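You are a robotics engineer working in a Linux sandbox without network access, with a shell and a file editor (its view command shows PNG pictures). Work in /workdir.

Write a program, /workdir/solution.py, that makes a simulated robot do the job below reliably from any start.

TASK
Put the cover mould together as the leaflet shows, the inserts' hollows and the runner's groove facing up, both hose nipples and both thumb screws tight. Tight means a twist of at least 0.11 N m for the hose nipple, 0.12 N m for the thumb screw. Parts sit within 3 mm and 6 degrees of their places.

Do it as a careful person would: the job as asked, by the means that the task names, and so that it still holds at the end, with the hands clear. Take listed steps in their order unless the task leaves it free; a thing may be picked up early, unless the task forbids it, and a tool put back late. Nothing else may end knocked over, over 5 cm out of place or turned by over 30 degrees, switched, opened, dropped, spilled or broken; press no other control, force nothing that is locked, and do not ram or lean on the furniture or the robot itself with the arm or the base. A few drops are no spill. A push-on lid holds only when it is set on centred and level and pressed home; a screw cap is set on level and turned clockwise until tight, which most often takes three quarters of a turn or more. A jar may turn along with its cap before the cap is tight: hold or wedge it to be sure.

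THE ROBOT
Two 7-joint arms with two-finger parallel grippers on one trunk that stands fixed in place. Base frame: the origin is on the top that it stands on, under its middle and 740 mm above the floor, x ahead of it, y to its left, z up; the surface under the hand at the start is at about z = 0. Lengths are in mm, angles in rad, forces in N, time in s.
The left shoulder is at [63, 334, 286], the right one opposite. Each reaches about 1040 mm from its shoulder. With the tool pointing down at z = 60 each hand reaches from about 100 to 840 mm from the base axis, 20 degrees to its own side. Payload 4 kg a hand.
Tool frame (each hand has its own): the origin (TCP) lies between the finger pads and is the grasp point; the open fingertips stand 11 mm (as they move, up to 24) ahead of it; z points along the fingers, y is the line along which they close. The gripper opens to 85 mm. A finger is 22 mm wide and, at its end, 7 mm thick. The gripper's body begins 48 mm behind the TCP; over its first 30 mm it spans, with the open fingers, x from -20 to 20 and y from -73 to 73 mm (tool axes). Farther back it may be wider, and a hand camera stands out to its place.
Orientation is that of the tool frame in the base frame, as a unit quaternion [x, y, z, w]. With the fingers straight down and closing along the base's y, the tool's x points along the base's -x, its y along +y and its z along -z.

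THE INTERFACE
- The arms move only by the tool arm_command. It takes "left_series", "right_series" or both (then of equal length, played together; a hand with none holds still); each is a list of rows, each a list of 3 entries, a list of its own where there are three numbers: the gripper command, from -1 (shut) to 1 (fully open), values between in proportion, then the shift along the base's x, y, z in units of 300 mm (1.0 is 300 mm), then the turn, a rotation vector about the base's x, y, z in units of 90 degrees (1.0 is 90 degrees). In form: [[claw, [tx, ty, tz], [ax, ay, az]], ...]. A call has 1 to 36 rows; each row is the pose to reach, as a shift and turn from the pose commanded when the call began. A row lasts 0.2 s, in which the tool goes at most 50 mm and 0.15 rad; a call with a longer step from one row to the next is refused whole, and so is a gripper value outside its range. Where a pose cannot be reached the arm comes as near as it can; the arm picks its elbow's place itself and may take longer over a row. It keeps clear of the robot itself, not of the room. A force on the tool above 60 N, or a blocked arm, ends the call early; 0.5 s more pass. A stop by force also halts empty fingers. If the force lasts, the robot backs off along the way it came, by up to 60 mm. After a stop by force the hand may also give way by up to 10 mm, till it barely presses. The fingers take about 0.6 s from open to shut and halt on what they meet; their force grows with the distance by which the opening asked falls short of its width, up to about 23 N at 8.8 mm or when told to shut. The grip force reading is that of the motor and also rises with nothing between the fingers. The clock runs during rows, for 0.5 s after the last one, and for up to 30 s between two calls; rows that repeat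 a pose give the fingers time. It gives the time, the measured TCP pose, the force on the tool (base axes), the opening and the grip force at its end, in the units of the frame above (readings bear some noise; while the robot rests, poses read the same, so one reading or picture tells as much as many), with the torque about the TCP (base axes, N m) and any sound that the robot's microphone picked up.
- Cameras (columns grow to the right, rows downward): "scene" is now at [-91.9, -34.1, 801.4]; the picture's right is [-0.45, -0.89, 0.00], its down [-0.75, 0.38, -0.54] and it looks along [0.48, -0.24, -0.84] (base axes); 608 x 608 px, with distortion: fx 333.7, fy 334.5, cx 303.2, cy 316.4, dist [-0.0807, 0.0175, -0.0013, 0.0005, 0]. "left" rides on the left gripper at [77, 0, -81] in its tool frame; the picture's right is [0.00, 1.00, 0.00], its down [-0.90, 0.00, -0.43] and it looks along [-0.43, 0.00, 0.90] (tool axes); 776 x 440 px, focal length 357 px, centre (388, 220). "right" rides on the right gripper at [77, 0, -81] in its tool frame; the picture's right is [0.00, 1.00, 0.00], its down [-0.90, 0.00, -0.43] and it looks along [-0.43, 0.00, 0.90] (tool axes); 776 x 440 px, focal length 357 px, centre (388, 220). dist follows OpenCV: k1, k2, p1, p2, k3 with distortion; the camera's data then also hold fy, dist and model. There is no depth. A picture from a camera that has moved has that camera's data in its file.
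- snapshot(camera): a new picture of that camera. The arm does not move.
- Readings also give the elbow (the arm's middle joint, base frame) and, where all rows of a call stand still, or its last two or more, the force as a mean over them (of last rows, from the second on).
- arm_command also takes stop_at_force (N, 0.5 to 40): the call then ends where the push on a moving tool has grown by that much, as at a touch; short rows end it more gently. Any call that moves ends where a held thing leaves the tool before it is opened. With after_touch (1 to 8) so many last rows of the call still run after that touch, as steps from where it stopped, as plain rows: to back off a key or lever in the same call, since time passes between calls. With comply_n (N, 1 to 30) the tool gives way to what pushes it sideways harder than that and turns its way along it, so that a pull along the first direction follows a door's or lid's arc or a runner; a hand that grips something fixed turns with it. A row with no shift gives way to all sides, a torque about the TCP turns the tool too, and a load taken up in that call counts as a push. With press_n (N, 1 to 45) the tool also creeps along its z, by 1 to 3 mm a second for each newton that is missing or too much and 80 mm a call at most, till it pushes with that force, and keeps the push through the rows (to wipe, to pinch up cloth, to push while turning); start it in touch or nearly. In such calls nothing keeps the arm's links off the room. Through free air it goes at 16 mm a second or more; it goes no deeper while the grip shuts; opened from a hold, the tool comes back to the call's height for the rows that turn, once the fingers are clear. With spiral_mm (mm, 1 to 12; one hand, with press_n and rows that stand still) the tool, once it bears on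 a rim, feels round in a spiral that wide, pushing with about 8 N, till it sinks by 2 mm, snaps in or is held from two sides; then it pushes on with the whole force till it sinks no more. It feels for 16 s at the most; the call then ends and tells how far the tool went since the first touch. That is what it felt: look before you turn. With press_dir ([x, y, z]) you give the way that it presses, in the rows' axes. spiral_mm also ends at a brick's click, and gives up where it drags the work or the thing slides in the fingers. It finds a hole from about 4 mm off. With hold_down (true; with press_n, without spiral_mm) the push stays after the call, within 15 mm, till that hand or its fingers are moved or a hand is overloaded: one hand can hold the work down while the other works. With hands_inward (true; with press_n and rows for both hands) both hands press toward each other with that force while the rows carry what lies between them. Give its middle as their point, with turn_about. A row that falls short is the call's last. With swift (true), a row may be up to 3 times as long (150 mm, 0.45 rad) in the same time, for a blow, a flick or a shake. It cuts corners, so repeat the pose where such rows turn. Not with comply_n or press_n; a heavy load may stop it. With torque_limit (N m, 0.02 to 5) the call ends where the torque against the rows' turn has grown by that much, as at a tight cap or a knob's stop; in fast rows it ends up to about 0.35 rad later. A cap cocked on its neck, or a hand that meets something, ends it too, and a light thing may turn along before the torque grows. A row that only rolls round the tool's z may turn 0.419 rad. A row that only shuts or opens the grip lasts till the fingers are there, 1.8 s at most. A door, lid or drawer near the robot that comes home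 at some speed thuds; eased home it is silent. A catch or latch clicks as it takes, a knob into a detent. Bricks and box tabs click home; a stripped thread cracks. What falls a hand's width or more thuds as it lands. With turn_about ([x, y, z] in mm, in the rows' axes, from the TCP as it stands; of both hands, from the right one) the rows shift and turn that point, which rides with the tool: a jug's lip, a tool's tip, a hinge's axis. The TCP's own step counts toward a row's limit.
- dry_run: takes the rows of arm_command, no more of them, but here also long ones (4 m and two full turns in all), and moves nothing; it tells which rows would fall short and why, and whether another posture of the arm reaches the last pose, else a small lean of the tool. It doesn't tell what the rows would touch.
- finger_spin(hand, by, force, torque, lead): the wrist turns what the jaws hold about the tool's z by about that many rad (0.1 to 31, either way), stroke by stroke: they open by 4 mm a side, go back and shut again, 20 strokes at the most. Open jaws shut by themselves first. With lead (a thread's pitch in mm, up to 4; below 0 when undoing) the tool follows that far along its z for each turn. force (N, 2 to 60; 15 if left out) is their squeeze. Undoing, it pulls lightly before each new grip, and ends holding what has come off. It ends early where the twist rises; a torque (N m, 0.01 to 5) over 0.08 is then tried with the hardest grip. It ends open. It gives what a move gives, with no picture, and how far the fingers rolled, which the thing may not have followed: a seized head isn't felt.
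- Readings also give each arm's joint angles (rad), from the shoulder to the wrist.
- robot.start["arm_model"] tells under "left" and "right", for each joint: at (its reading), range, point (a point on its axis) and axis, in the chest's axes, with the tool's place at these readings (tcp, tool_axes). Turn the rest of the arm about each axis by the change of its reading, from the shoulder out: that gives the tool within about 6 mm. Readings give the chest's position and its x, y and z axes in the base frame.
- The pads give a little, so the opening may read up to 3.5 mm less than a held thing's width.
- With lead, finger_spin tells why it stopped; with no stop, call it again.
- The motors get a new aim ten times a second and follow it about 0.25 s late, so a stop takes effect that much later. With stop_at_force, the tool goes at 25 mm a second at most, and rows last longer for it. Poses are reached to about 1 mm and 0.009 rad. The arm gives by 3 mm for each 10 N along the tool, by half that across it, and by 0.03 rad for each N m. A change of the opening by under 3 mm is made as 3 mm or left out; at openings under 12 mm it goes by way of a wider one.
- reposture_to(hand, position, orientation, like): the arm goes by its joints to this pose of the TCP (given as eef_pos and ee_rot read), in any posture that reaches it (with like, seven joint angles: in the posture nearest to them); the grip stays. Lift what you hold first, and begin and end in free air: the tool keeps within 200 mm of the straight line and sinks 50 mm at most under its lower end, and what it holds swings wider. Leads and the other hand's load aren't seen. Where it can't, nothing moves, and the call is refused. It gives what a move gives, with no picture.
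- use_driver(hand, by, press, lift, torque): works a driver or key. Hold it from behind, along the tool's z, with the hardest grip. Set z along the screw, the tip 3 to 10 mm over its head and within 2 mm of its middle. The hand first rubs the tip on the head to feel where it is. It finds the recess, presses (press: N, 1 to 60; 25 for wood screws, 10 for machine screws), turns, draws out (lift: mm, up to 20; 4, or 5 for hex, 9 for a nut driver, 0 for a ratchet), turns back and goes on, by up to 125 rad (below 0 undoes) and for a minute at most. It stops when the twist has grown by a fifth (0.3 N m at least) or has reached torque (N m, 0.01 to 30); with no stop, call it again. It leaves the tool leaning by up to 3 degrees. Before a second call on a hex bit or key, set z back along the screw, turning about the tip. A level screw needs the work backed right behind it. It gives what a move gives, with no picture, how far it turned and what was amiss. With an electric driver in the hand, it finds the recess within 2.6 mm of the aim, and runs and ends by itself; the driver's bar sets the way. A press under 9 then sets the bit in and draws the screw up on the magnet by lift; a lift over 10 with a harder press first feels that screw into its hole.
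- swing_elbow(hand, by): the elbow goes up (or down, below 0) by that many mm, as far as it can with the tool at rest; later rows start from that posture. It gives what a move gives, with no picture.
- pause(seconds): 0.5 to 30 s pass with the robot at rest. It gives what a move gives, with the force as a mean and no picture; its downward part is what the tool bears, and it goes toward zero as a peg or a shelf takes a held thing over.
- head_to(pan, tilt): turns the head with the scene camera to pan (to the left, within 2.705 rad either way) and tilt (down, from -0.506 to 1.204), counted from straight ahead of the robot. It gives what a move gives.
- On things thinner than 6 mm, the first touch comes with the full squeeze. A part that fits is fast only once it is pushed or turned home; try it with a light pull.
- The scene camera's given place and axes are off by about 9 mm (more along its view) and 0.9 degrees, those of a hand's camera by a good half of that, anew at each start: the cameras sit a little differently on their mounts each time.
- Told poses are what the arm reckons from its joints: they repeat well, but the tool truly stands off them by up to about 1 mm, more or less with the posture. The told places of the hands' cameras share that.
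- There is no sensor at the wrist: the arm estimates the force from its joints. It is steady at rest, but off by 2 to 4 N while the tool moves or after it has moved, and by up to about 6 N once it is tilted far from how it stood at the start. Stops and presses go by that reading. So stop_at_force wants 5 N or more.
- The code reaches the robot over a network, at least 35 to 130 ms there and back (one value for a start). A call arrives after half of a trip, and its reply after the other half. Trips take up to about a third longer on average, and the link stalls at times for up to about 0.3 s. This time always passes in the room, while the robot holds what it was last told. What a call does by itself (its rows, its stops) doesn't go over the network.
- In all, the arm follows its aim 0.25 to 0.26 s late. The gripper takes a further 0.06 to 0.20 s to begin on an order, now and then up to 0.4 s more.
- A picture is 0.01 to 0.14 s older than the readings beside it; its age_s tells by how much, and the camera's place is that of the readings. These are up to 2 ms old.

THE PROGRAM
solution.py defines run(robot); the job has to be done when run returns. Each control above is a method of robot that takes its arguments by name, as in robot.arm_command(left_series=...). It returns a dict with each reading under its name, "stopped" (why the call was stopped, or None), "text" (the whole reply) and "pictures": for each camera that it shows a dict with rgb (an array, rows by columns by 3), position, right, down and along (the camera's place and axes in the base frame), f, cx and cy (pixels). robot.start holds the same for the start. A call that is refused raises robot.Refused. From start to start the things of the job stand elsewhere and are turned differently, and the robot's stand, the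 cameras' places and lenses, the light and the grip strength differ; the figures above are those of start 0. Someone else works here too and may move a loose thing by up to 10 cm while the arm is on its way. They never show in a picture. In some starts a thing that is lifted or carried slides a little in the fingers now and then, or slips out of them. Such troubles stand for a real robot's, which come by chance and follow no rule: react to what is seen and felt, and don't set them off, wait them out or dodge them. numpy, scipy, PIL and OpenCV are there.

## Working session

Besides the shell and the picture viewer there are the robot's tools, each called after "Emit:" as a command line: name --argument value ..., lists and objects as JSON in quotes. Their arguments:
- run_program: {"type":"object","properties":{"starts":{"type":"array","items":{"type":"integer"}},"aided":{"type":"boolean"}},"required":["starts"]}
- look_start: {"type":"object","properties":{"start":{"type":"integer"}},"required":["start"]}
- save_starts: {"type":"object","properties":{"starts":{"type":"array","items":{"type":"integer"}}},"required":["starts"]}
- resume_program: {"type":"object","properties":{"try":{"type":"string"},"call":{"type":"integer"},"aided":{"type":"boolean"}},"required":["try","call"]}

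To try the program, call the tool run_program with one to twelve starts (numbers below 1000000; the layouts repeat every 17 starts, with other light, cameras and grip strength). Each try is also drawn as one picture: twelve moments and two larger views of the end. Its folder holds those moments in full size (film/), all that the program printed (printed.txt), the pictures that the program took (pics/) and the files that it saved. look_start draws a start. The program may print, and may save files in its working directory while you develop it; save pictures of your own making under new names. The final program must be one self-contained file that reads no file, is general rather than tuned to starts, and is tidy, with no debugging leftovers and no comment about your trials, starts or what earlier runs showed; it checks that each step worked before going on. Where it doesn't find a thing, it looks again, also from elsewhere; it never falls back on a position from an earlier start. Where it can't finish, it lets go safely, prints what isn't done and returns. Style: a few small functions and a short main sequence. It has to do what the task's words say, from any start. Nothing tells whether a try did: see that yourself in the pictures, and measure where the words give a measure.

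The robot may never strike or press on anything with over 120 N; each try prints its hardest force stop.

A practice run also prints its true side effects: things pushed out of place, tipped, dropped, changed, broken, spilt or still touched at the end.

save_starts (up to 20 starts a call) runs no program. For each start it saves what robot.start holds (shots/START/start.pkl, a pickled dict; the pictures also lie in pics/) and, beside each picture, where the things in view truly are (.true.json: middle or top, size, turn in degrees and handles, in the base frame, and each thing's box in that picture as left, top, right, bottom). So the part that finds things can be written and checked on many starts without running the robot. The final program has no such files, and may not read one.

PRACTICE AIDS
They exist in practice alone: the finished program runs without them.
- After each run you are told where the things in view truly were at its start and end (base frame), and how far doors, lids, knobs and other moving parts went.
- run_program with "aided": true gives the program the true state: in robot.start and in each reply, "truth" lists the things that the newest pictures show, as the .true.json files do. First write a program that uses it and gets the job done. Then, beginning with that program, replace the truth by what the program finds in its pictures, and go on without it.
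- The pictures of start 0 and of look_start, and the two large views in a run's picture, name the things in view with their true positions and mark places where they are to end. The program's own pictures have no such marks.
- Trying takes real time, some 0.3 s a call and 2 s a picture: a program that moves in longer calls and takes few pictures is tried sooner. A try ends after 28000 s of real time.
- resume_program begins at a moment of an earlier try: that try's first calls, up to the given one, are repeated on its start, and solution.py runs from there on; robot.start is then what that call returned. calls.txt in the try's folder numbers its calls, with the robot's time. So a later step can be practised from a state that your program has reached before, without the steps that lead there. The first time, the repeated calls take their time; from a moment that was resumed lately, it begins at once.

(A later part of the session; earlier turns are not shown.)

```bash
cd /workdir && python3 -c "
import numpy, scipy, cv2, PIL; print(numpy.__version__, scipy.__version__, cv2.__version__, PIL.__version__)
import json,pickle
for s in range(17):
    st=pickle.load(open(f'shots/{s}/start.pkl','rb'))
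    print('== start',s, st['left_eef_pos'], st['left_ee_rot'], st['right_eef_pos'],st['right_ee_rot'], st['head pan, tilt'], st['pictures']['scene']['position'], st['chest position'])
    seen=set()
    for c in ['scene','left','right']:
        for t in json.load(open(f'shots/{s}/pics/000_{c}.true.json'))['things']:
            k=(t['name'],tuple(t['centre']),tuple(t['size']),t['yaw'],t['tilt'])
            seen.add(k)
    for k in sorted(seen): print('  ',k)
"; python3 -c "import matplotlib" ; python3 -c "import torch"; python3 -c "import sklearn"; which gcc g++ cc
```

```text
2.3.5 1.16.1 4.12.0 12.3.0
== start 0 [540.9, -52.5, 307.5] [0.0, 1.0, 0.0, 0.0] [270.0, -371.2, 292.7] [0.001, 1.0, -0.002, 0.0] [-0.464, 1.005] [-91.9 -34.1 801.4] [-0.0, 0.2, 285.8]
   ('cavity insert', (150.0, -250.0, 15.0), (72.0, 20.0, 30.0), -144.0, 0)
   ('cavity insert', (273.0, -21.0, 15.0), (72.0, 20.0, 30.0), -56.0, 0)
   ('cavity insert', (311.0, 95.0, 15.0), (72.0, 20.0, 30.0), 133.0, 0)
   ('cavity insert', (461.0, -51.0, 15.0), (72.0, 20.0, 30.0), -127.0, 0)
   ('guide bush', (398.0, -454.0, 9.0), (28.0, 28.0, 18.0), -79.0, 0)
   ('guide bush', (428.0, -544.0, 9.0), (28.0, 28.0, 18.0), -168.0, 0)
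   ('guide bush', (504.0, -449.0, 9.0), (28.0, 28.0, 18.0), -71.0, 0)
   ('guide pillar', (310.0, -563.0, 34.0), (14.0, 14.0, 60.0), -90.0, 0)
   ('guide pillar', (310.0, -513.0, 34.0), (14.0, 14.0, 60.0), -90.0, 0)
   ('guide pillar', (310.0, -463.0, 34.0), (14.0, 14.0, 60.0), -90.0, 0)
   ('guide pillar', (310.0, -413.0, 34.0), (14.0, 14.0, 60.0), -90.0, 0)
   ('hose nipple', (168.0, -608.0, 20.0), (22.0, 22.0, 40.0), -8.0, 0)
   ('locating ring', (528.0, -567.0, 5.0), (57.0, 57.0, 10.0), -10.0, 0)
   ('runner bar', (456.0, 59.0, 15.0), (14.0, 56.0, 30.0), 115.0, 0)
   ('sprue bush', (224.0, -514.0, 15.0), (24.0, 24.0, 30.0), 170.0, 0)
   ('top plate', (452.0, -202.0, 10.0), (190.0, 125.0, 20.0), -87.0, 0)
== start 1 [376.3, -4.8, 267.1] [-0.001, 1.0, 0.0, 0.0] [414.6, -351.0, 303.6] [-0.002, 1.0, 0.0, 0.001] [-0.051, 1.122] [-92.9  -3.5 793.1] [-0.1, 0.1, 285.7]
   ('cavity insert', (133.0, 208.0, 15.0), (72.0, 20.0, 30.0), -116.0, 0)
   ('cavity insert', (153.0, 91.0, 15.0), (72.0, 20.0, 30.0), 22.0, 0)
   ('cavity insert', (314.0, 325.0, 15.0), (72.0, 20.0, 30.0), 175.0, 0)
   ('cavity insert', (443.0, 168.0, 15.0), (72.0, 20.0, 30.0), 42.0, 0)
   ('guide bush', (54.0, -100.0, 9.0), (28.0, 28.0, 18.0), -119.0, 0)
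   ('guide bush', (145.0, -309.0, 9.0), (28.0, 28.0, 18.0), 134.0, 0)
   ('guide bush', (380.0, -311.0, 9.0), (28.0, 28.0, 18.0), 144.0, 0)
   ('guide bush', (556.0, -326.0, 9.0), (28.0, 28.0, 18.0), -76.0, 0)
   ('guide pillar', (310.0, -363.0, 34.0), (14.0, 14.0, 60.0), -90.0, 0)
   ('guide pillar', (310.0, -313.0, 34.0), (14.0, 14.0, 60.0), -90.0, 0)
   ('guide pillar', (310.0, -263.0, 34.0), (14.0, 14.0, 60.0), -90.0, 0)
   ('guide pillar', (310.0, -213.0, 34.0), (14.0, 14.0, 60.0), -90.0, 0)
   ('locating ring', (483.0, -317.0, 5.0), (57.0, 57.0, 10.0), -66.0, 0)
   ('runner bar', (125.0, -8.0, 15.0), (14.0, 56.0, 30.0), 56.0, 0)
   ('sprue bush', (126.0, -158.0, 15.0), (24.0, 24.0, 30.0), -147.0, 0)
   ('top plate', (459.0, 4.0, 10.0), (190.0, 125.0, 20.0), -91.0, 0)
== start 2 [443.7, 119.2, 294.9] [0.001, 1.0, 0.0, 0.0] [386.6, -249.5, 314.2] [-0.001, 1.0, 0.0, 0.002] [-0.065, 1.093] [-90.6  -4.5 795.1] [0.1, -0.0, 285.9]
   ('cavity insert', (162.0, 161.0, 15.0), (72.0, 20.0, 30.0), 133.0, 0)
   ('cavity insert', (249.0, 324.0, 15.0), (72.0, 20.0, 30.0), 19.0, 0)
   ('cavity insert', (351.0, 211.0, 15.0), (72.0, 20.0, 30.0), -170.0, 0)
   ('cavity insert', (559.0, 279.0, 15.0), (72.0, 20.0, 30.0), 113.0, 0)
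   ('guide bush', (64.0, -256.0, 9.0), (28.0, 28.0, 18.0), -98.0, 0)
   ('guide bush', (140.0, -65.0, 9.0), (28.0, 28.0, 18.0), 39.0, 0)
   ('guide bush', (396.0, -154.0, 9.0), (28.0, 28.0, 18.0), 143.0, 0)
   ('guide bush', (429.0, -258.0, 9.0), (28.0, 28.0, 18.0), 6.0, 0)
   ('guide pillar', (310.0, -363.0, 34.0), (14.0, 14.0, 60.0), -90.0, 0)
   ('guide pillar', (310.0, -313.0, 34.0), (14.0, 14.0, 60.0), -90.0, 0)
   ('guide pillar', (310.0, -263.0, 34.0), (14.0, 14.0, 60.0), -90.0, 0)
   ('guide pillar', (310.0, -213.0, 34.0), (14.0, 14.0, 60.0), -90.0, 0)
   ('locating ring', (461.0, -345.0, 5.0), (57.0, 57.0, 10.0), 146.0, 0)
   ('runner bar', (409.0, 328.0, 15.0), (14.0, 56.0, 30.0), 117.0, 0)
   ('sprue bush', (377.0, -395.0, 15.0), (24.0, 24.0, 30.0), -51.0, 0)
   ('top plate', (464.0, -2.0, 10.0), (190.0, 125.0, 20.0), -90.0, 0)
== start 3 [538.4, -73.1, 300.2] [0.0, 1.0, 0.0, 0.0] [64.6, -801.2, 295.5] [0.0, 1.0, 0.0, 0.0] [-0.873, 0.956] [-108.8  -61.1  805.3] [0.0, -0.1, 285.9]
   ('cavity insert', (68.0, -465.0, 15.0), (72.0, 20.0, 30.0), -65.0, 0)
   ('cavity insert', (119.0, -235.0, 15.0), (72.0, 20.0, 30.0), -175.0, 0)
   ('cavity insert', (313.0, -256.0, 15.0), (72.0, 20.0, 30.0), -15.0, 0)
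   ('cavity insert', (341.0, -145.0, 15.0), (72.0, 20.0, 30.0), -113.0, 0)
   ('guide bush', (2.0, -635.0, 9.0), (28.0, 28.0, 18.0), 18.0, 0)
   ('guide bush', (264.0, -826.0, 9.0), (28.0, 28.0, 18.0), -26.0, 0)
   ('guide bush', (389.0, -694.0, 9.0), (28.0, 28.0, 18.0), 60.0, 0)
   ('guide bush', (406.0, -573.0, 9.0), (28.0, 28.0, 18.0), 47.0, 0)
   ('guide pillar', (210.0, -813.0, 34.0), (14.0, 14.0, 60.0), -90.0, 0)
   ('guide pillar', (210.0, -763.0, 34.0), (14.0, 14.0, 60.0), -90.0, 0)
   ('guide pillar', (210.0, -713.0, 34.0), (14.0, 14.0, 60.0), -90.0, 0)
   ('guide pillar', (210.0, -663.0, 34.0), (14.0, 14.0, 60.0), -90.0, 0)
   ('locating ring', (349.0, -792.0, 5.0), (57.0, 57.0, 10.0), 142.0, 0)
   ('runner bar', (262.0, -162.0, 15.0), (14.0, 56.0, 30.0), 1.0, 0)
   ('sprue bush', (173.0, -851.0, 15.0), (24.0, 24.0, 30.0), -13.0, 0)
   ('top plate', (360.0, -440.0, 10.0), (190.0, 125.0, 20.0), -90.0, 0)
== start 4 [540.9, -54.6, 316.0] [-0.001, 1.0, 0.0, 0.0] [65.0, -801.5, 285.9] [0.0, 1.0, 0.0, 0.0] [-1.011, 0.946] [-117.2  -68.2  806.1] [0.2, -0.0, 285.8]
   ('cavity insert', (60.0, -229.0, 15.0), (72.0, 20.0, 30.0), -81.0, 0)
   ('cavity insert', (223.0, -319.0, 15.0), (72.0, 20.0, 30.0), -5.0, 0)
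   ('cavity insert', (268.0, -158.0, 15.0), (72.0, 20.0, 30.0), 164.0, 0)
   ('cavity insert', (487.0, -236.0, 15.0), (72.0, 20.0, 30.0), -57.0, 0)
   ('guide bush', (35.0, -842.0, 9.0), (28.0, 28.0, 18.0), -33.0, 0)
   ('guide bush', (143.0, -750.0, 9.0), (28.0, 28.0, 18.0), -118.0, 0)
   ('guide bush', (449.0, -819.0, 9.0), (28.0, 28.0, 18.0), -171.0, 0)
   ('guide bush', (528.0, -901.0, 9.0), (28.0, 28.0, 18.0), 89.0, 0)
   ('guide pillar', (260.0, -863.0, 34.0), (14.0, 14.0, 60.0), -90.0, 0)
   ('guide pillar', (260.0, -813.0, 34.0), (14.0, 14.0, 60.0), -90.0, 0)
   ('guide pillar', (260.0, -763.0, 34.0), (14.0, 14.0, 60.0), -90.0, 0)
   ('guide pillar', (260.0, -713.0, 34.0), (14.0, 14.0, 60.0), -90.0, 0)
   ('locating ring', (419.0, -743.0, 5.0), (57.0, 57.0, 10.0), -85.0, 0)
   ('runner bar', (310.0, -310.0, 15.0), (14.0, 56.0, 30.0), -55.0, 0)
   ('sprue bush', (441.0, -374.0, 15.0), (24.0, 24.0, 30.0), 91.0, 0)
   ('top plate', (400.0, -517.0, 10.0), (190.0, 125.0, 20.0), -88.0, 0)
== start 5 [541.1, -51.7, 315.8] [0.0, 1.0, 0.0, 0.0] [350.9, -414.7, 344.7] [0.0, 1.0, 0.0, 0.0] [-0.11, 1.112] [-92.6  -7.4 793.7] [0.1, -0.1, 285.7]
   ('cavity insert', (211.0, 261.0, 15.0), (72.0, 20.0, 30.0), -7.0, 0)
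   ('cavity insert', (317.0, 103.0, 15.0), (72.0, 20.0, 30.0), -86.0, 0)
   ('cavity insert', (382.0, 148.0, 15.0), (72.0, 20.0, 30.0), 98.0, 0)
   ('cavity insert', (488.0, 52.0, 15.0), (72.0, 20.0, 30.0), -147.0, 0)
   ('guide bush', (143.0, -110.0, 9.0), (28.0, 28.0, 18.0), -9.0, 0)
   ('guide bush', (371.0, -489.0, 9.0), (28.0, 28.0, 18.0), -87.0, 0)
   ('guide bush', (406.0, -293.0, 9.0), (28.0, 28.0, 18.0), 139.0, 0)
   ('guide pillar', (310.0, -463.0, 34.0), (14.0, 14.0, 60.0), -90.0, 0)
   ('guide pillar', (310.0, -413.0, 34.0), (14.0, 14.0, 60.0), -90.0, 0)
   ('guide pillar', (310.0, -363.0, 34.0), (14.0, 14.0, 60.0), -90.0, 0)
   ('guide pillar', (310.0, -313.0, 34.0), (14.0, 14.0, 60.0), -90.0, 0)
   ('hose nipple', (522.0, -425.0, 20.0), (22.0, 22.0, 40.0), -113.0, 0)
   ('locating ring', (409.0, -391.0, 5.0), (57.0, 57.0, 10.0), -136.0, 0)
   ('runner bar', (307.0, 193.0, 15.0), (14.0, 56.0, 30.0), -93.0, 0)
   ('sprue bush', (111.0, -216.0, 15.0), (24.0, 24.0, 30.0), 174.0, 0)
   ('top plate', (460.0, -90.0, 10.0), (190.0, 125.0, 20.0), -90.0, 0)
== start 6 [452.2, -84.7, 261.5] [0.0, 1.0, -0.001, 0.001] [68.2, -805.7, 265.0] [0.001, 1.0, 0.0, 0.001] [-1.03, 0.948] [-118.7  -68.7  805.9] [-0.2, -0.1, 285.6]
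   ('cavity insert', (121.0, -165.0, 15.0), (72.0, 20.0, 30.0), -66.0, 0)
   ('cavity insert', (191.0, -327.0, 15.0), (72.0, 20.0, 30.0), -79.0, 0)
   ('cavity insert', (331.0, -236.0, 15.0), (72.0, 20.0, 30.0), -123.0, 0)
   ('cavity insert', (408.0, -213.0, 15.0), (72.0, 20.0, 30.0), -100.0, 0)
   ('guide bush', (91.0, -739.0, 9.0), (28.0, 28.0, 18.0), 21.0, 0)
   ('guide bush', (196.0, -749.0, 9.0), (28.0, 28.0, 18.0), 151.0, 0)
   ('guide bush', (406.0, -632.0, 9.0), (28.0, 28.0, 18.0), 8.0, 0)
   ('guide bush', (412.0, -792.0, 9.0), (28.0, 28.0, 18.0), 22.0, 0)
   ('guide pillar', (310.0, -813.0, 34.0), (14.0, 14.0, 60.0), -90.0, 0)
   ('guide pillar', (310.0, -763.0, 34.0), (14.0, 14.0, 60.0), -90.0, 0)
   ('guide pillar', (310.0, -713.0, 34.0), (14.0, 14.0, 60.0), -90.0, 0)
   ('guide pillar', (310.0, -663.0, 34.0), (14.0, 14.0, 60.0), -90.0, 0)
   ('locating ring', (480.0, -705.0, 5.0), (57.0, 57.0, 10.0), -93.0, 0)
   ('runner bar', (218.0, -206.0, 15.0), (14.0, 56.0, 30.0), 129.0, 0)
   ('sprue bush', (136.0, -579.0, 15.0), (24.0, 24.0, 30.0), 26.0, 0)
   ('top plate', (460.0, -440.0, 10.0), (190.0, 125.0, 20.0), -90.0, 0)
== start 7 [484.8, 244.2, 250.9] [0.001, 1.0, 0.0, -0.001] [443.3, -122.8, 274.2] [0.0, 1.0, 0.0, 0.0] [0.002, 1.201] [-9.95e+01  1.00e-01  7.88e+02] [-0.0, -0.2, 285.9]
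   ('cavity insert', (189.0, 373.0, 15.0), (72.0, 20.0, 30.0), 142.0, 0)
   ('cavity insert', (343.0, 196.0, 15.0), (72.0, 20.0, 30.0), -179.0, 0)
   ('cavity insert', (362.0, 361.0, 15.0), (72.0, 20.0, 30.0), -165.0, 0)
   ('cavity insert', (484.0, 261.0, 15.0), (72.0, 20.0, 30.0), -140.0, 0)
   ('guide bush', (100.0, -71.0, 9.0), (28.0, 28.0, 18.0), -119.0, 0)
   ('guide bush', (335.0, -416.0, 9.0), (28.0, 28.0, 18.0), -91.0, 0)
   ('guide bush', (379.0, -253.0, 9.0), (28.0, 28.0, 18.0), 60.0, 0)
   ('guide bush', (447.0, -202.0, 9.0), (28.0, 28.0, 18.0), -18.0, 0)
   ('guide pillar', (310.0, -363.0, 34.0), (14.0, 14.0, 60.0), -90.0, 0)
   ('guide pillar', (310.0, -313.0, 34.0), (14.0, 14.0, 60.0), -90.0, 0)
   ('guide pillar', (310.0, -263.0, 34.0), (14.0, 14.0, 60.0), -90.0, 0)
   ('guide pillar', (310.0, -213.0, 34.0), (14.0, 14.0, 60.0), -90.0, 0)
   ('locating ring', (546.0, -291.0, 5.0), (57.0, 57.0, 10.0), 21.0, 0)
   ('runner bar', (256.0, 289.0, 15.0), (14.0, 56.0, 30.0), 76.0, 0)
   ('sprue bush', (475.0, -328.0, 15.0), (24.0, 24.0, 30.0), 107.0, 0)
   ('top plate', (448.0, -10.0, 10.0), (190.0, 125.0, 20.0), -90.0, 0)
== start 8 [542.6, -22.8, 280.7] [0.0, 1.0, 0.0, 0.0] [408.3, -632.1, 299.0] [-0.001, 1.0, 0.0, 0.0] [-0.688, 0.948] [-97.9 -50.9 806. ] [0.1, -0.0, 286.0]
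   ('cavity insert', (37.0, -216.0, 15.0), (72.0, 20.0, 30.0), 3.0, 0)
   ('cavity insert', (260.0, -126.0, 15.0), (72.0, 20.0, 30.0), 95.0, 0)
   ('cavity insert', (381.0, -94.0, 15.0), (72.0, 20.0, 30.0), 154.0, 0)
   ('cavity insert', (484.0, 23.0, 15.0), (72.0, 20.0, 30.0), 154.0, 0)
   ('guide bush', (135.0, -646.0, 9.0), (28.0, 28.0, 18.0), -14.0, 0)
   ('guide bush', (368.0, -508.0, 9.0), (28.0, 28.0, 18.0), 168.0, 0)
   ('guide pillar', (310.0, -663.0, 34.0), (14.0, 14.0, 60.0), -90.0, 0)
   ('guide pillar', (310.0, -613.0, 34.0), (14.0, 14.0, 60.0), -90.0, 0)
   ('guide pillar', (310.0, -563.0, 34.0), (14.0, 14.0, 60.0), -90.0, 0)
   ('guide pillar', (310.0, -513.0, 34.0), (14.0, 14.0, 60.0), -90.0, 0)
   ('hose nipple', (440.0, -633.0, 20.0), (22.0, 22.0, 40.0), 88.0, 0)
   ('hose nipple', (497.0, -534.0, 20.0), (22.0, 22.0, 40.0), -5.0, 0)
   ('locating ring', (448.0, -523.0, 5.0), (57.0, 57.0, 10.0), 12.0, 0)
   ('runner bar', (502.0, -152.0, 15.0), (14.0, 56.0, 30.0), -178.0, 0)
   ('sprue bush', (457.0, -156.0, 15.0), (24.0, 24.0, 30.0), -101.0, 0)
   ('top plate', (460.0, -295.0, 10.0), (190.0, 125.0, 20.0), -92.0, 0)
== start 9 [442.6, 122.6, 317.6] [-0.001, 1.0, -0.001, 0.0] [390.2, -243.4, 350.8] [0.0, 1.0, 0.0, 0.001] [-0.096, 0.918] [-78.2  -7.9 808.3] [-0.1, -0.1, 285.9]
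   ('cavity insert', (176.0, 35.0, 15.0), (72.0, 20.0, 30.0), 98.0, 0)
   ('cavity insert', (259.0, 255.0, 15.0), (72.0, 20.0, 30.0), 103.0, 0)
   ('cavity insert', (448.0, 141.0, 15.0), (72.0, 20.0, 30.0), 9.0, 0)
   ('cavity insert', (579.0, 268.0, 15.0), (72.0, 20.0, 30.0), -149.0, 0)
   ('guide bush', (202.0, -93.0, 9.0), (28.0, 28.0, 18.0), -49.0, 0)
   ('guide bush', (393.0, -217.0, 9.0), (28.0, 28.0, 18.0), -38.0, 0)
   ('guide bush', (436.0, -284.0, 9.0), (28.0, 28.0, 18.0), 84.0, 0)
   ('guide bush', (528.0, -301.0, 9.0), (28.0, 28.0, 18.0), -34.0, 0)
   ('guide pillar', (310.0, -363.0, 34.0), (14.0, 14.0, 60.0), -90.0, 0)
   ('guide pillar', (310.0, -313.0, 34.0), (14.0, 14.0, 60.0), -90.0, 0)
   ('guide pillar', (310.0, -263.0, 34.0), (14.0, 14.0, 60.0), -90.0, 0)
   ('guide pillar', (310.0, -213.0, 34.0), (14.0, 14.0, 60.0), -90.0, 0)
   ('locating ring', (469.0, -207.0, 5.0), (57.0, 57.0, 10.0), -75.0, 0)
   ('runner bar', (210.0, 344.0, 15.0), (14.0, 56.0, 30.0), 147.0, 0)
   ('sprue bush', (541.0, -353.0, 15.0), (24.0, 24.0, 30.0), 35.0, 0)
   ('top plate', (456.0, -1.0, 10.0), (190.0, 125.0, 20.0), -91.0, 0)
== start 10 [451.2, 85.2, 276.5] [0.0, 1.0, 0.0, -0.001] [539.4, -318.4, 248.0] [-0.001, 1.0, 0.0, 0.0] [0.042, 1.117] [-92.5   2.7 793.4] [0.1, -0.0, 285.9]
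   ('cavity insert', (66.0, 147.0, 15.0), (72.0, 20.0, 30.0), 86.0, 0)
   ('cavity insert', (319.0, 264.0, 15.0), (72.0, 20.0, 30.0), -137.0, 0)
   ('cavity insert', (414.0, 356.0, 15.0), (72.0, 20.0, 30.0), -123.0, 0)
   ('cavity insert', (475.0, 149.0, 15.0), (72.0, 20.0, 30.0), 19.0, 0)
   ('guide bush', (379.0, -226.0, 9.0), (28.0, 28.0, 18.0), 163.0, 0)
   ('guide bush', (431.0, -384.0, 9.0), (28.0, 28.0, 18.0), -155.0, 0)
   ('guide bush', (492.0, -176.0, 9.0), (28.0, 28.0, 18.0), -85.0, 0)
   ('guide bush', (510.0, -117.0, 9.0), (28.0, 28.0, 18.0), 99.0, 0)
   ('guide pillar', (310.0, -363.0, 34.0), (14.0, 14.0, 60.0), -90.0, 0)
   ('guide pillar', (310.0, -313.0, 34.0), (14.0, 14.0, 60.0), -90.0, 0)
   ('guide pillar', (310.0, -263.0, 34.0), (14.0, 14.0, 60.0), -90.0, 0)
   ('guide pillar', (310.0, -213.0, 34.0), (14.0, 14.0, 60.0), -90.0, 0)
   ('locating ring', (545.0, -282.0, 5.0), (57.0, 57.0, 10.0), -175.0, 0)
   ('runner bar', (541.0, 254.0, 15.0), (14.0, 56.0, 30.0), 51.0, 0)
   ('sprue bush', (126.0, 11.0, 15.0), (24.0, 24.0, 30.0), 136.0, 0)
   ('top plate', (453.0, 17.0, 10.0), (190.0, 125.0, 20.0), -91.0, 0)
== start 11 [477.2, 260.2, 251.4] [0.001, 1.0, 0.0, 0.0] [423.7, -178.0, 260.8] [0.0, 1.0, 0.0, 0.0] [-0.056, 1.087] [-90.2  -3.9 795.4] [-0.1, -0.2, 285.7]
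   ('cavity insert', (160.0, 134.0, 15.0), (72.0, 20.0, 30.0), -75.0, 0)
   ('cavity insert', (218.0, 225.0, 15.0), (72.0, 20.0, 30.0), 170.0, 0)
   ('cavity insert', (284.0, 319.0, 15.0), (72.0, 20.0, 30.0), 12.0, 0)
   ('cavity insert', (577.0, 261.0, 15.0), (72.0, 20.0, 30.0), -50.0, 0)
   ('guide bush', (169.0, -241.0, 9.0), (28.0, 28.0, 18.0), 108.0, 0)
   ('guide bush', (187.0, -56.0, 9.0), (28.0, 28.0, 18.0), -113.0, 0)
   ('guide bush', (368.0, -195.0, 9.0), (28.0, 28.0, 18.0), 77.0, 0)
   ('guide bush', (376.0, -255.0, 9.0), (28.0, 28.0, 18.0), -74.0, 0)
   ('guide pillar', (310.0, -363.0, 34.0), (14.0, 14.0, 60.0), -90.0, 0)
   ('guide pillar', (310.0, -313.0, 34.0), (14.0, 14.0, 60.0), -90.0, 0)
   ('guide pillar', (310.0, -263.0, 34.0), (14.0, 14.0, 60.0), -90.0, 0)
   ('guide pillar', (310.0, -213.0, 34.0), (14.0, 14.0, 60.0), -90.0, 0)
   ('locating ring', (506.0, -354.0, 5.0), (57.0, 57.0, 10.0), -174.0, 0)
   ('runner bar', (337.0, 160.0, 15.0), (14.0, 56.0, 30.0), -155.0, 0)
   ('sprue bush', (477.0, -240.0, 15.0), (24.0, 24.0, 30.0), -138.0, 0)
   ('top plate', (446.0, -9.0, 10.0), (190.0, 125.0, 20.0), -91.0, 0)
== start 12 [539.8, -61.6, 304.6] [0.0, 1.0, -0.001, 0.0] [347.1, -497.3, 328.2] [0.0, 1.0, 0.0, 0.0] [-0.421, 1.201] [-104.7  -24.8  788.1] [-0.1, -0.0, 285.7]
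   ('cavity insert', (265.0, 106.0, 15.0), (72.0, 20.0, 30.0), -91.0, 0)
   ('cavity insert', (402.0, 152.0, 15.0), (72.0, 20.0, 30.0), 136.0, 0)
   ('cavity insert', (459.0, -24.0, 15.0), (72.0, 20.0, 30.0), -24.0, 0)
   ('cavity insert', (471.0, 56.0, 15.0), (72.0, 20.0, 30.0), 75.0, 0)
   ('guide bush', (393.0, -445.0, 9.0), (28.0, 28.0, 18.0), 21.0, 0)
   ('guide bush', (457.0, -406.0, 9.0), (28.0, 28.0, 18.0), -80.0, 0)
   ('guide pillar', (310.0, -563.0, 34.0), (14.0, 14.0, 60.0), -90.0, 0)
   ('guide pillar', (310.0, -513.0, 34.0), (14.0, 14.0, 60.0), -90.0, 0)
   ('guide pillar', (310.0, -463.0, 34.0), (14.0, 14.0, 60.0), -90.0, 0)
   ('guide pillar', (310.0, -413.0, 34.0), (14.0, 14.0, 60.0), -90.0, 0)
   ('hose nipple', (189.0, -207.0, 20.0), (22.0, 22.0, 40.0), 163.0, 0)
   ('hose nipple', (393.0, -325.0, 20.0), (22.0, 22.0, 40.0), -121.0, 0)
   ('locating ring', (431.0, -525.0, 5.0), (57.0, 57.0, 10.0), -117.0, 0)
   ('runner bar', (143.0, -34.0, 15.0), (14.0, 56.0, 30.0), 59.0, 0)
   ('sprue bush', (228.0, -406.0, 15.0), (24.0, 24.0, 30.0), -109.0, 2)
   ('top plate', (460.0, -190.0, 10.0), (190.0, 125.0, 20.0), -90.0, 0)
== start 13 [535.3, 94.4, 274.0] [0.0, 1.0, 0.0, 0.0] [320.1, -331.0, 325.8] [0.002, 1.0, 0.002, 0.001] [0.009, 1.087] [-9.020e+01  6.000e-01  7.954e+02] [0.2, 0.2, 285.8]
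   ('cavity insert', (149.0, 251.0, 15.0), (72.0, 20.0, 30.0), 73.0, 0)
   ('cavity insert', (174.0, 114.0, 15.0), (72.0, 20.0, 30.0), 13.0, 0)
   ('cavity insert', (340.0, 320.0, 15.0), (72.0, 20.0, 30.0), -136.0, 0)
   ('cavity insert', (458.0, 356.0, 15.0), (72.0, 20.0, 30.0), 57.0, 0)
   ('guide bush', (80.0, -200.0, 9.0), (28.0, 28.0, 18.0), 19.0, 0)
   ('guide bush', (187.0, 48.0, 9.0), (28.0, 28.0, 18.0), -11.0, 0)
   ('guide bush', (392.0, -240.0, 9.0), (28.0, 28.0, 18.0), 117.0, 0)
   ('guide bush', (423.0, -328.0, 9.0), (28.0, 28.0, 18.0), 142.0, 0)
   ('guide pillar', (310.0, -363.0, 34.0), (14.0, 14.0, 60.0), -90.0, 0)
   ('guide pillar', (310.0, -313.0, 34.0), (14.0, 14.0, 60.0), -90.0, 0)
   ('guide pillar', (310.0, -263.0, 34.0), (14.0, 14.0, 60.0), -90.0, 0)
   ('guide pillar', (310.0, -213.0, 34.0), (14.0, 14.0, 60.0), -90.0, 0)
   ('locating ring', (419.0, -107.0, 5.0), (57.0, 57.0, 10.0), -12.0, 0)
   ('runner bar', (314.0, 185.0, 15.0), (14.0, 56.0, 30.0), 45.0, 0)
   ('sprue bush', (489.0, -163.0, 15.0), (24.0, 24.0, 30.0), -69.0, 0)
   ('top plate', (451.0, 60.0, 10.0), (190.0, 125.0, 20.0), -97.0, 0)
== start 14 [376.3, -5.5, 261.4] [0.0, 1.0, 0.0, 0.0] [396.6, -485.4, 316.7] [0.0, 1.0, 0.001, 0.0] [-0.447, 1.168] [-102.9  -27.3  790. ] [0.1, -0.1, 285.9]
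   ('cavity insert', (232.0, 79.0, 15.0), (72.0, 20.0, 30.0), -129.0, 0)
   ('cavity insert', (304.0, 157.0, 15.0), (72.0, 20.0, 30.0), 20.0, 0)
   ('cavity insert', (437.0, 19.0, 15.0), (72.0, 20.0, 30.0), -120.0, 0)
   ('cavity insert', (556.0, 101.0, 15.0), (72.0, 20.0, 30.0), 123.0, 0)
   ('guide bush', (90.0, -538.0, 9.0), (28.0, 28.0, 18.0), -169.0, 0)
   ('guide bush', (176.0, -234.0, 9.0), (28.0, 28.0, 18.0), 173.0, 0)
   ('guide bush', (455.0, -531.0, 9.0), (28.0, 28.0, 18.0), 53.0, 0)
   ('guide bush', (487.0, -434.0, 9.0), (28.0, 28.0, 18.0), 55.0, 0)
   ('guide pillar', (310.0, -563.0, 34.0), (14.0, 14.0, 60.0), -90.0, 0)
   ('guide pillar', (310.0, -513.0, 34.0), (14.0, 14.0, 60.0), -90.0, 0)
   ('guide pillar', (310.0, -463.0, 34.0), (14.0, 14.0, 60.0), -90.0, 0)
   ('guide pillar', (310.0, -413.0, 34.0), (14.0, 14.0, 60.0), -90.0, 0)
   ('locating ring', (406.0, -446.0, 5.0), (57.0, 57.0, 10.0), -155.0, 0)
   ('runner bar', (162.0, -161.0, 15.0), (14.0, 56.0, 30.0), -147.0, 0)
   ('sprue bush', (528.0, -525.0, 15.0), (24.0, 24.0, 30.0), 63.0, 0)
   ('top plate', (460.0, -190.0, 10.0), (190.0, 125.0, 20.0), -90.0, 0)
== start 15 [375.7, -22.7, 262.3] [0.0, 1.0, 0.0, 0.0] [419.7, -540.7, 301.3] [0.0, 1.0, -0.001, 0.0] [-0.494, 1.161] [-103.8  -30.3  790.5] [0.1, -0.0, 285.8]
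   ('cavity insert', (146.0, -79.0, 15.0), (72.0, 20.0, 30.0), 97.0, 0)
   ('cavity insert', (332.0, -90.0, 15.0), (72.0, 20.0, 30.0), -121.0, 0)
   ('cavity insert', (434.0, -100.0, 15.0), (72.0, 20.0, 30.0), -165.0, 0)
   ('cavity insert', (516.0, 1.0, 15.0), (72.0, 20.0, 30.0), -153.0, 0)
   ('guide bush', (51.0, -567.0, 9.0), (28.0, 28.0, 18.0), -49.0, 0)
   ('guide bush', (397.0, -471.0, 9.0), (28.0, 28.0, 18.0), -53.0, 0)
   ('guide bush', (489.0, -532.0, 9.0), (28.0, 28.0, 18.0), 132.0, 0)
   ('guide bush', (499.0, -414.0, 9.0), (28.0, 28.0, 18.0), -89.0, 0)
   ('guide pillar', (310.0, -663.0, 34.0), (14.0, 14.0, 60.0), -90.0, 0)
   ('guide pillar', (310.0, -613.0, 34.0), (14.0, 14.0, 60.0), -90.0, 0)
   ('guide pillar', (310.0, -563.0, 34.0), (14.0, 14.0, 60.0), -90.0, 0)
   ('guide pillar', (310.0, -513.0, 34.0), (14.0, 14.0, 60.0), -90.0, 0)
   ('locating ring', (448.0, -604.0, 5.0), (57.0, 57.0, 10.0), 21.0, 0)
   ('runner bar', (154.0, -342.0, 15.0), (14.0, 56.0, 30.0), 172.0, 0)
   ('sprue bush', (376.0, -622.0, 15.0), (24.0, 24.0, 30.0), 61.0, 0)
   ('top plate', (449.0, -268.0, 10.0), (190.0, 125.0, 20.0), -89.0, 0)
== start 16 [453.8, -73.8, 352.4] [-0.001, 1.0, 0.0, 0.0] [261.7, -377.6, 316.2] [0.002, 1.0, 0.003, 0.0] [-0.298, 1.216] [-103.5  -17.3  787.1] [0.1, -0.1, 285.7]
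   ('cavity insert', (-11.0, 140.0, 15.0), (72.0, 20.0, 30.0), -40.0, 0)
   ('cavity insert', (121.0, 151.0, 15.0), (72.0, 20.0, 30.0), -128.0, 0)
   ('cavity insert', (273.0, 127.0, 15.0), (72.0, 20.0, 30.0), 90.0, 0)
   ('cavity insert', (416.0, 176.0, 15.0), (72.0, 20.0, 30.0), 142.0, 0)
   ('guide bush', (29.0, -409.0, 9.0), (28.0, 28.0, 18.0), 100.0, 0)
   ('guide bush', (361.0, -452.0, 9.0), (28.0, 28.0, 18.0), -177.0, 0)
   ('guide bush', (426.0, -445.0, 9.0), (28.0, 28.0, 18.0), 54.0, 0)
   ('guide pillar', (210.0, -463.0, 34.0), (14.0, 14.0, 60.0), -90.0, 0)
   ('guide pillar', (210.0, -413.0, 34.0), (14.0, 14.0, 60.0), -90.0, 0)
   ('guide pillar', (210.0, -363.0, 34.0), (14.0, 14.0, 60.0), -90.0, 0)
   ('guide pillar', (210.0, -313.0, 34.0), (14.0, 14.0, 60.0), -90.0, 0)
   ('hose nipple', (314.0, -217.0, 20.0), (22.0, 22.0, 40.0), -77.0, 0)
   ('locating ring', (325.0, -368.0, 5.0), (57.0, 57.0, 10.0), 103.0, 0)
   ('runner bar', (190.0, 118.0, 15.0), (14.0, 56.0, 30.0), 8.0, 0)
   ('sprue bush', (61.0, -159.0, 15.0), (24.0, 24.0, 30.0), 63.0, 0)
   ('top plate', (358.0, -81.0, 10.0), (190.0, 125.0, 20.0), -89.0, 0)Traceback (most recent call last):
  File "<string>", line 1, in <module>
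    import matplotlib
ModuleNotFoundError: No module named 'matplotlib'
Traceback (most recent call last):
  File "<string>", line 1, in <module>
    import torch
ModuleNotFoundError: No module named 'torch'
Traceback (most recent call last):
  File "<string>", line 1, in <module>
    import sklearn
ModuleNotFoundError: No module named 'sklearn'
which: no gcc in (/usr/local/sbin:/usr/local/bin:/usr/sbin:/usr/bin:/sbin:/bin)
which: no g++ in (/usr/local/sbin:/usr/local/bin:/usr/sbin:/usr/bin:/sbin:/bin)
which: no cc in (/usr/local/sbin:/usr/local/bin:/usr/sbin:/usr/bin:/sbin:/bin)
```

```bash
cd /workdir && mkdir -p view && python3 -c "
from PIL import Image
for g,ss in enumerate([range(0,6),range(6,12),range(12,17)]):
    W=Image.new('RGB',(608*3,608*2))
    for i,s in enumerate(ss):
        W.paste(Image.open(f'shots/{s}/pics/000_scene.png'),(608*(i%3),608*(i//3)))
    W.save(f'view/scenes{g}.png')
"
```

```text
(no output)
```

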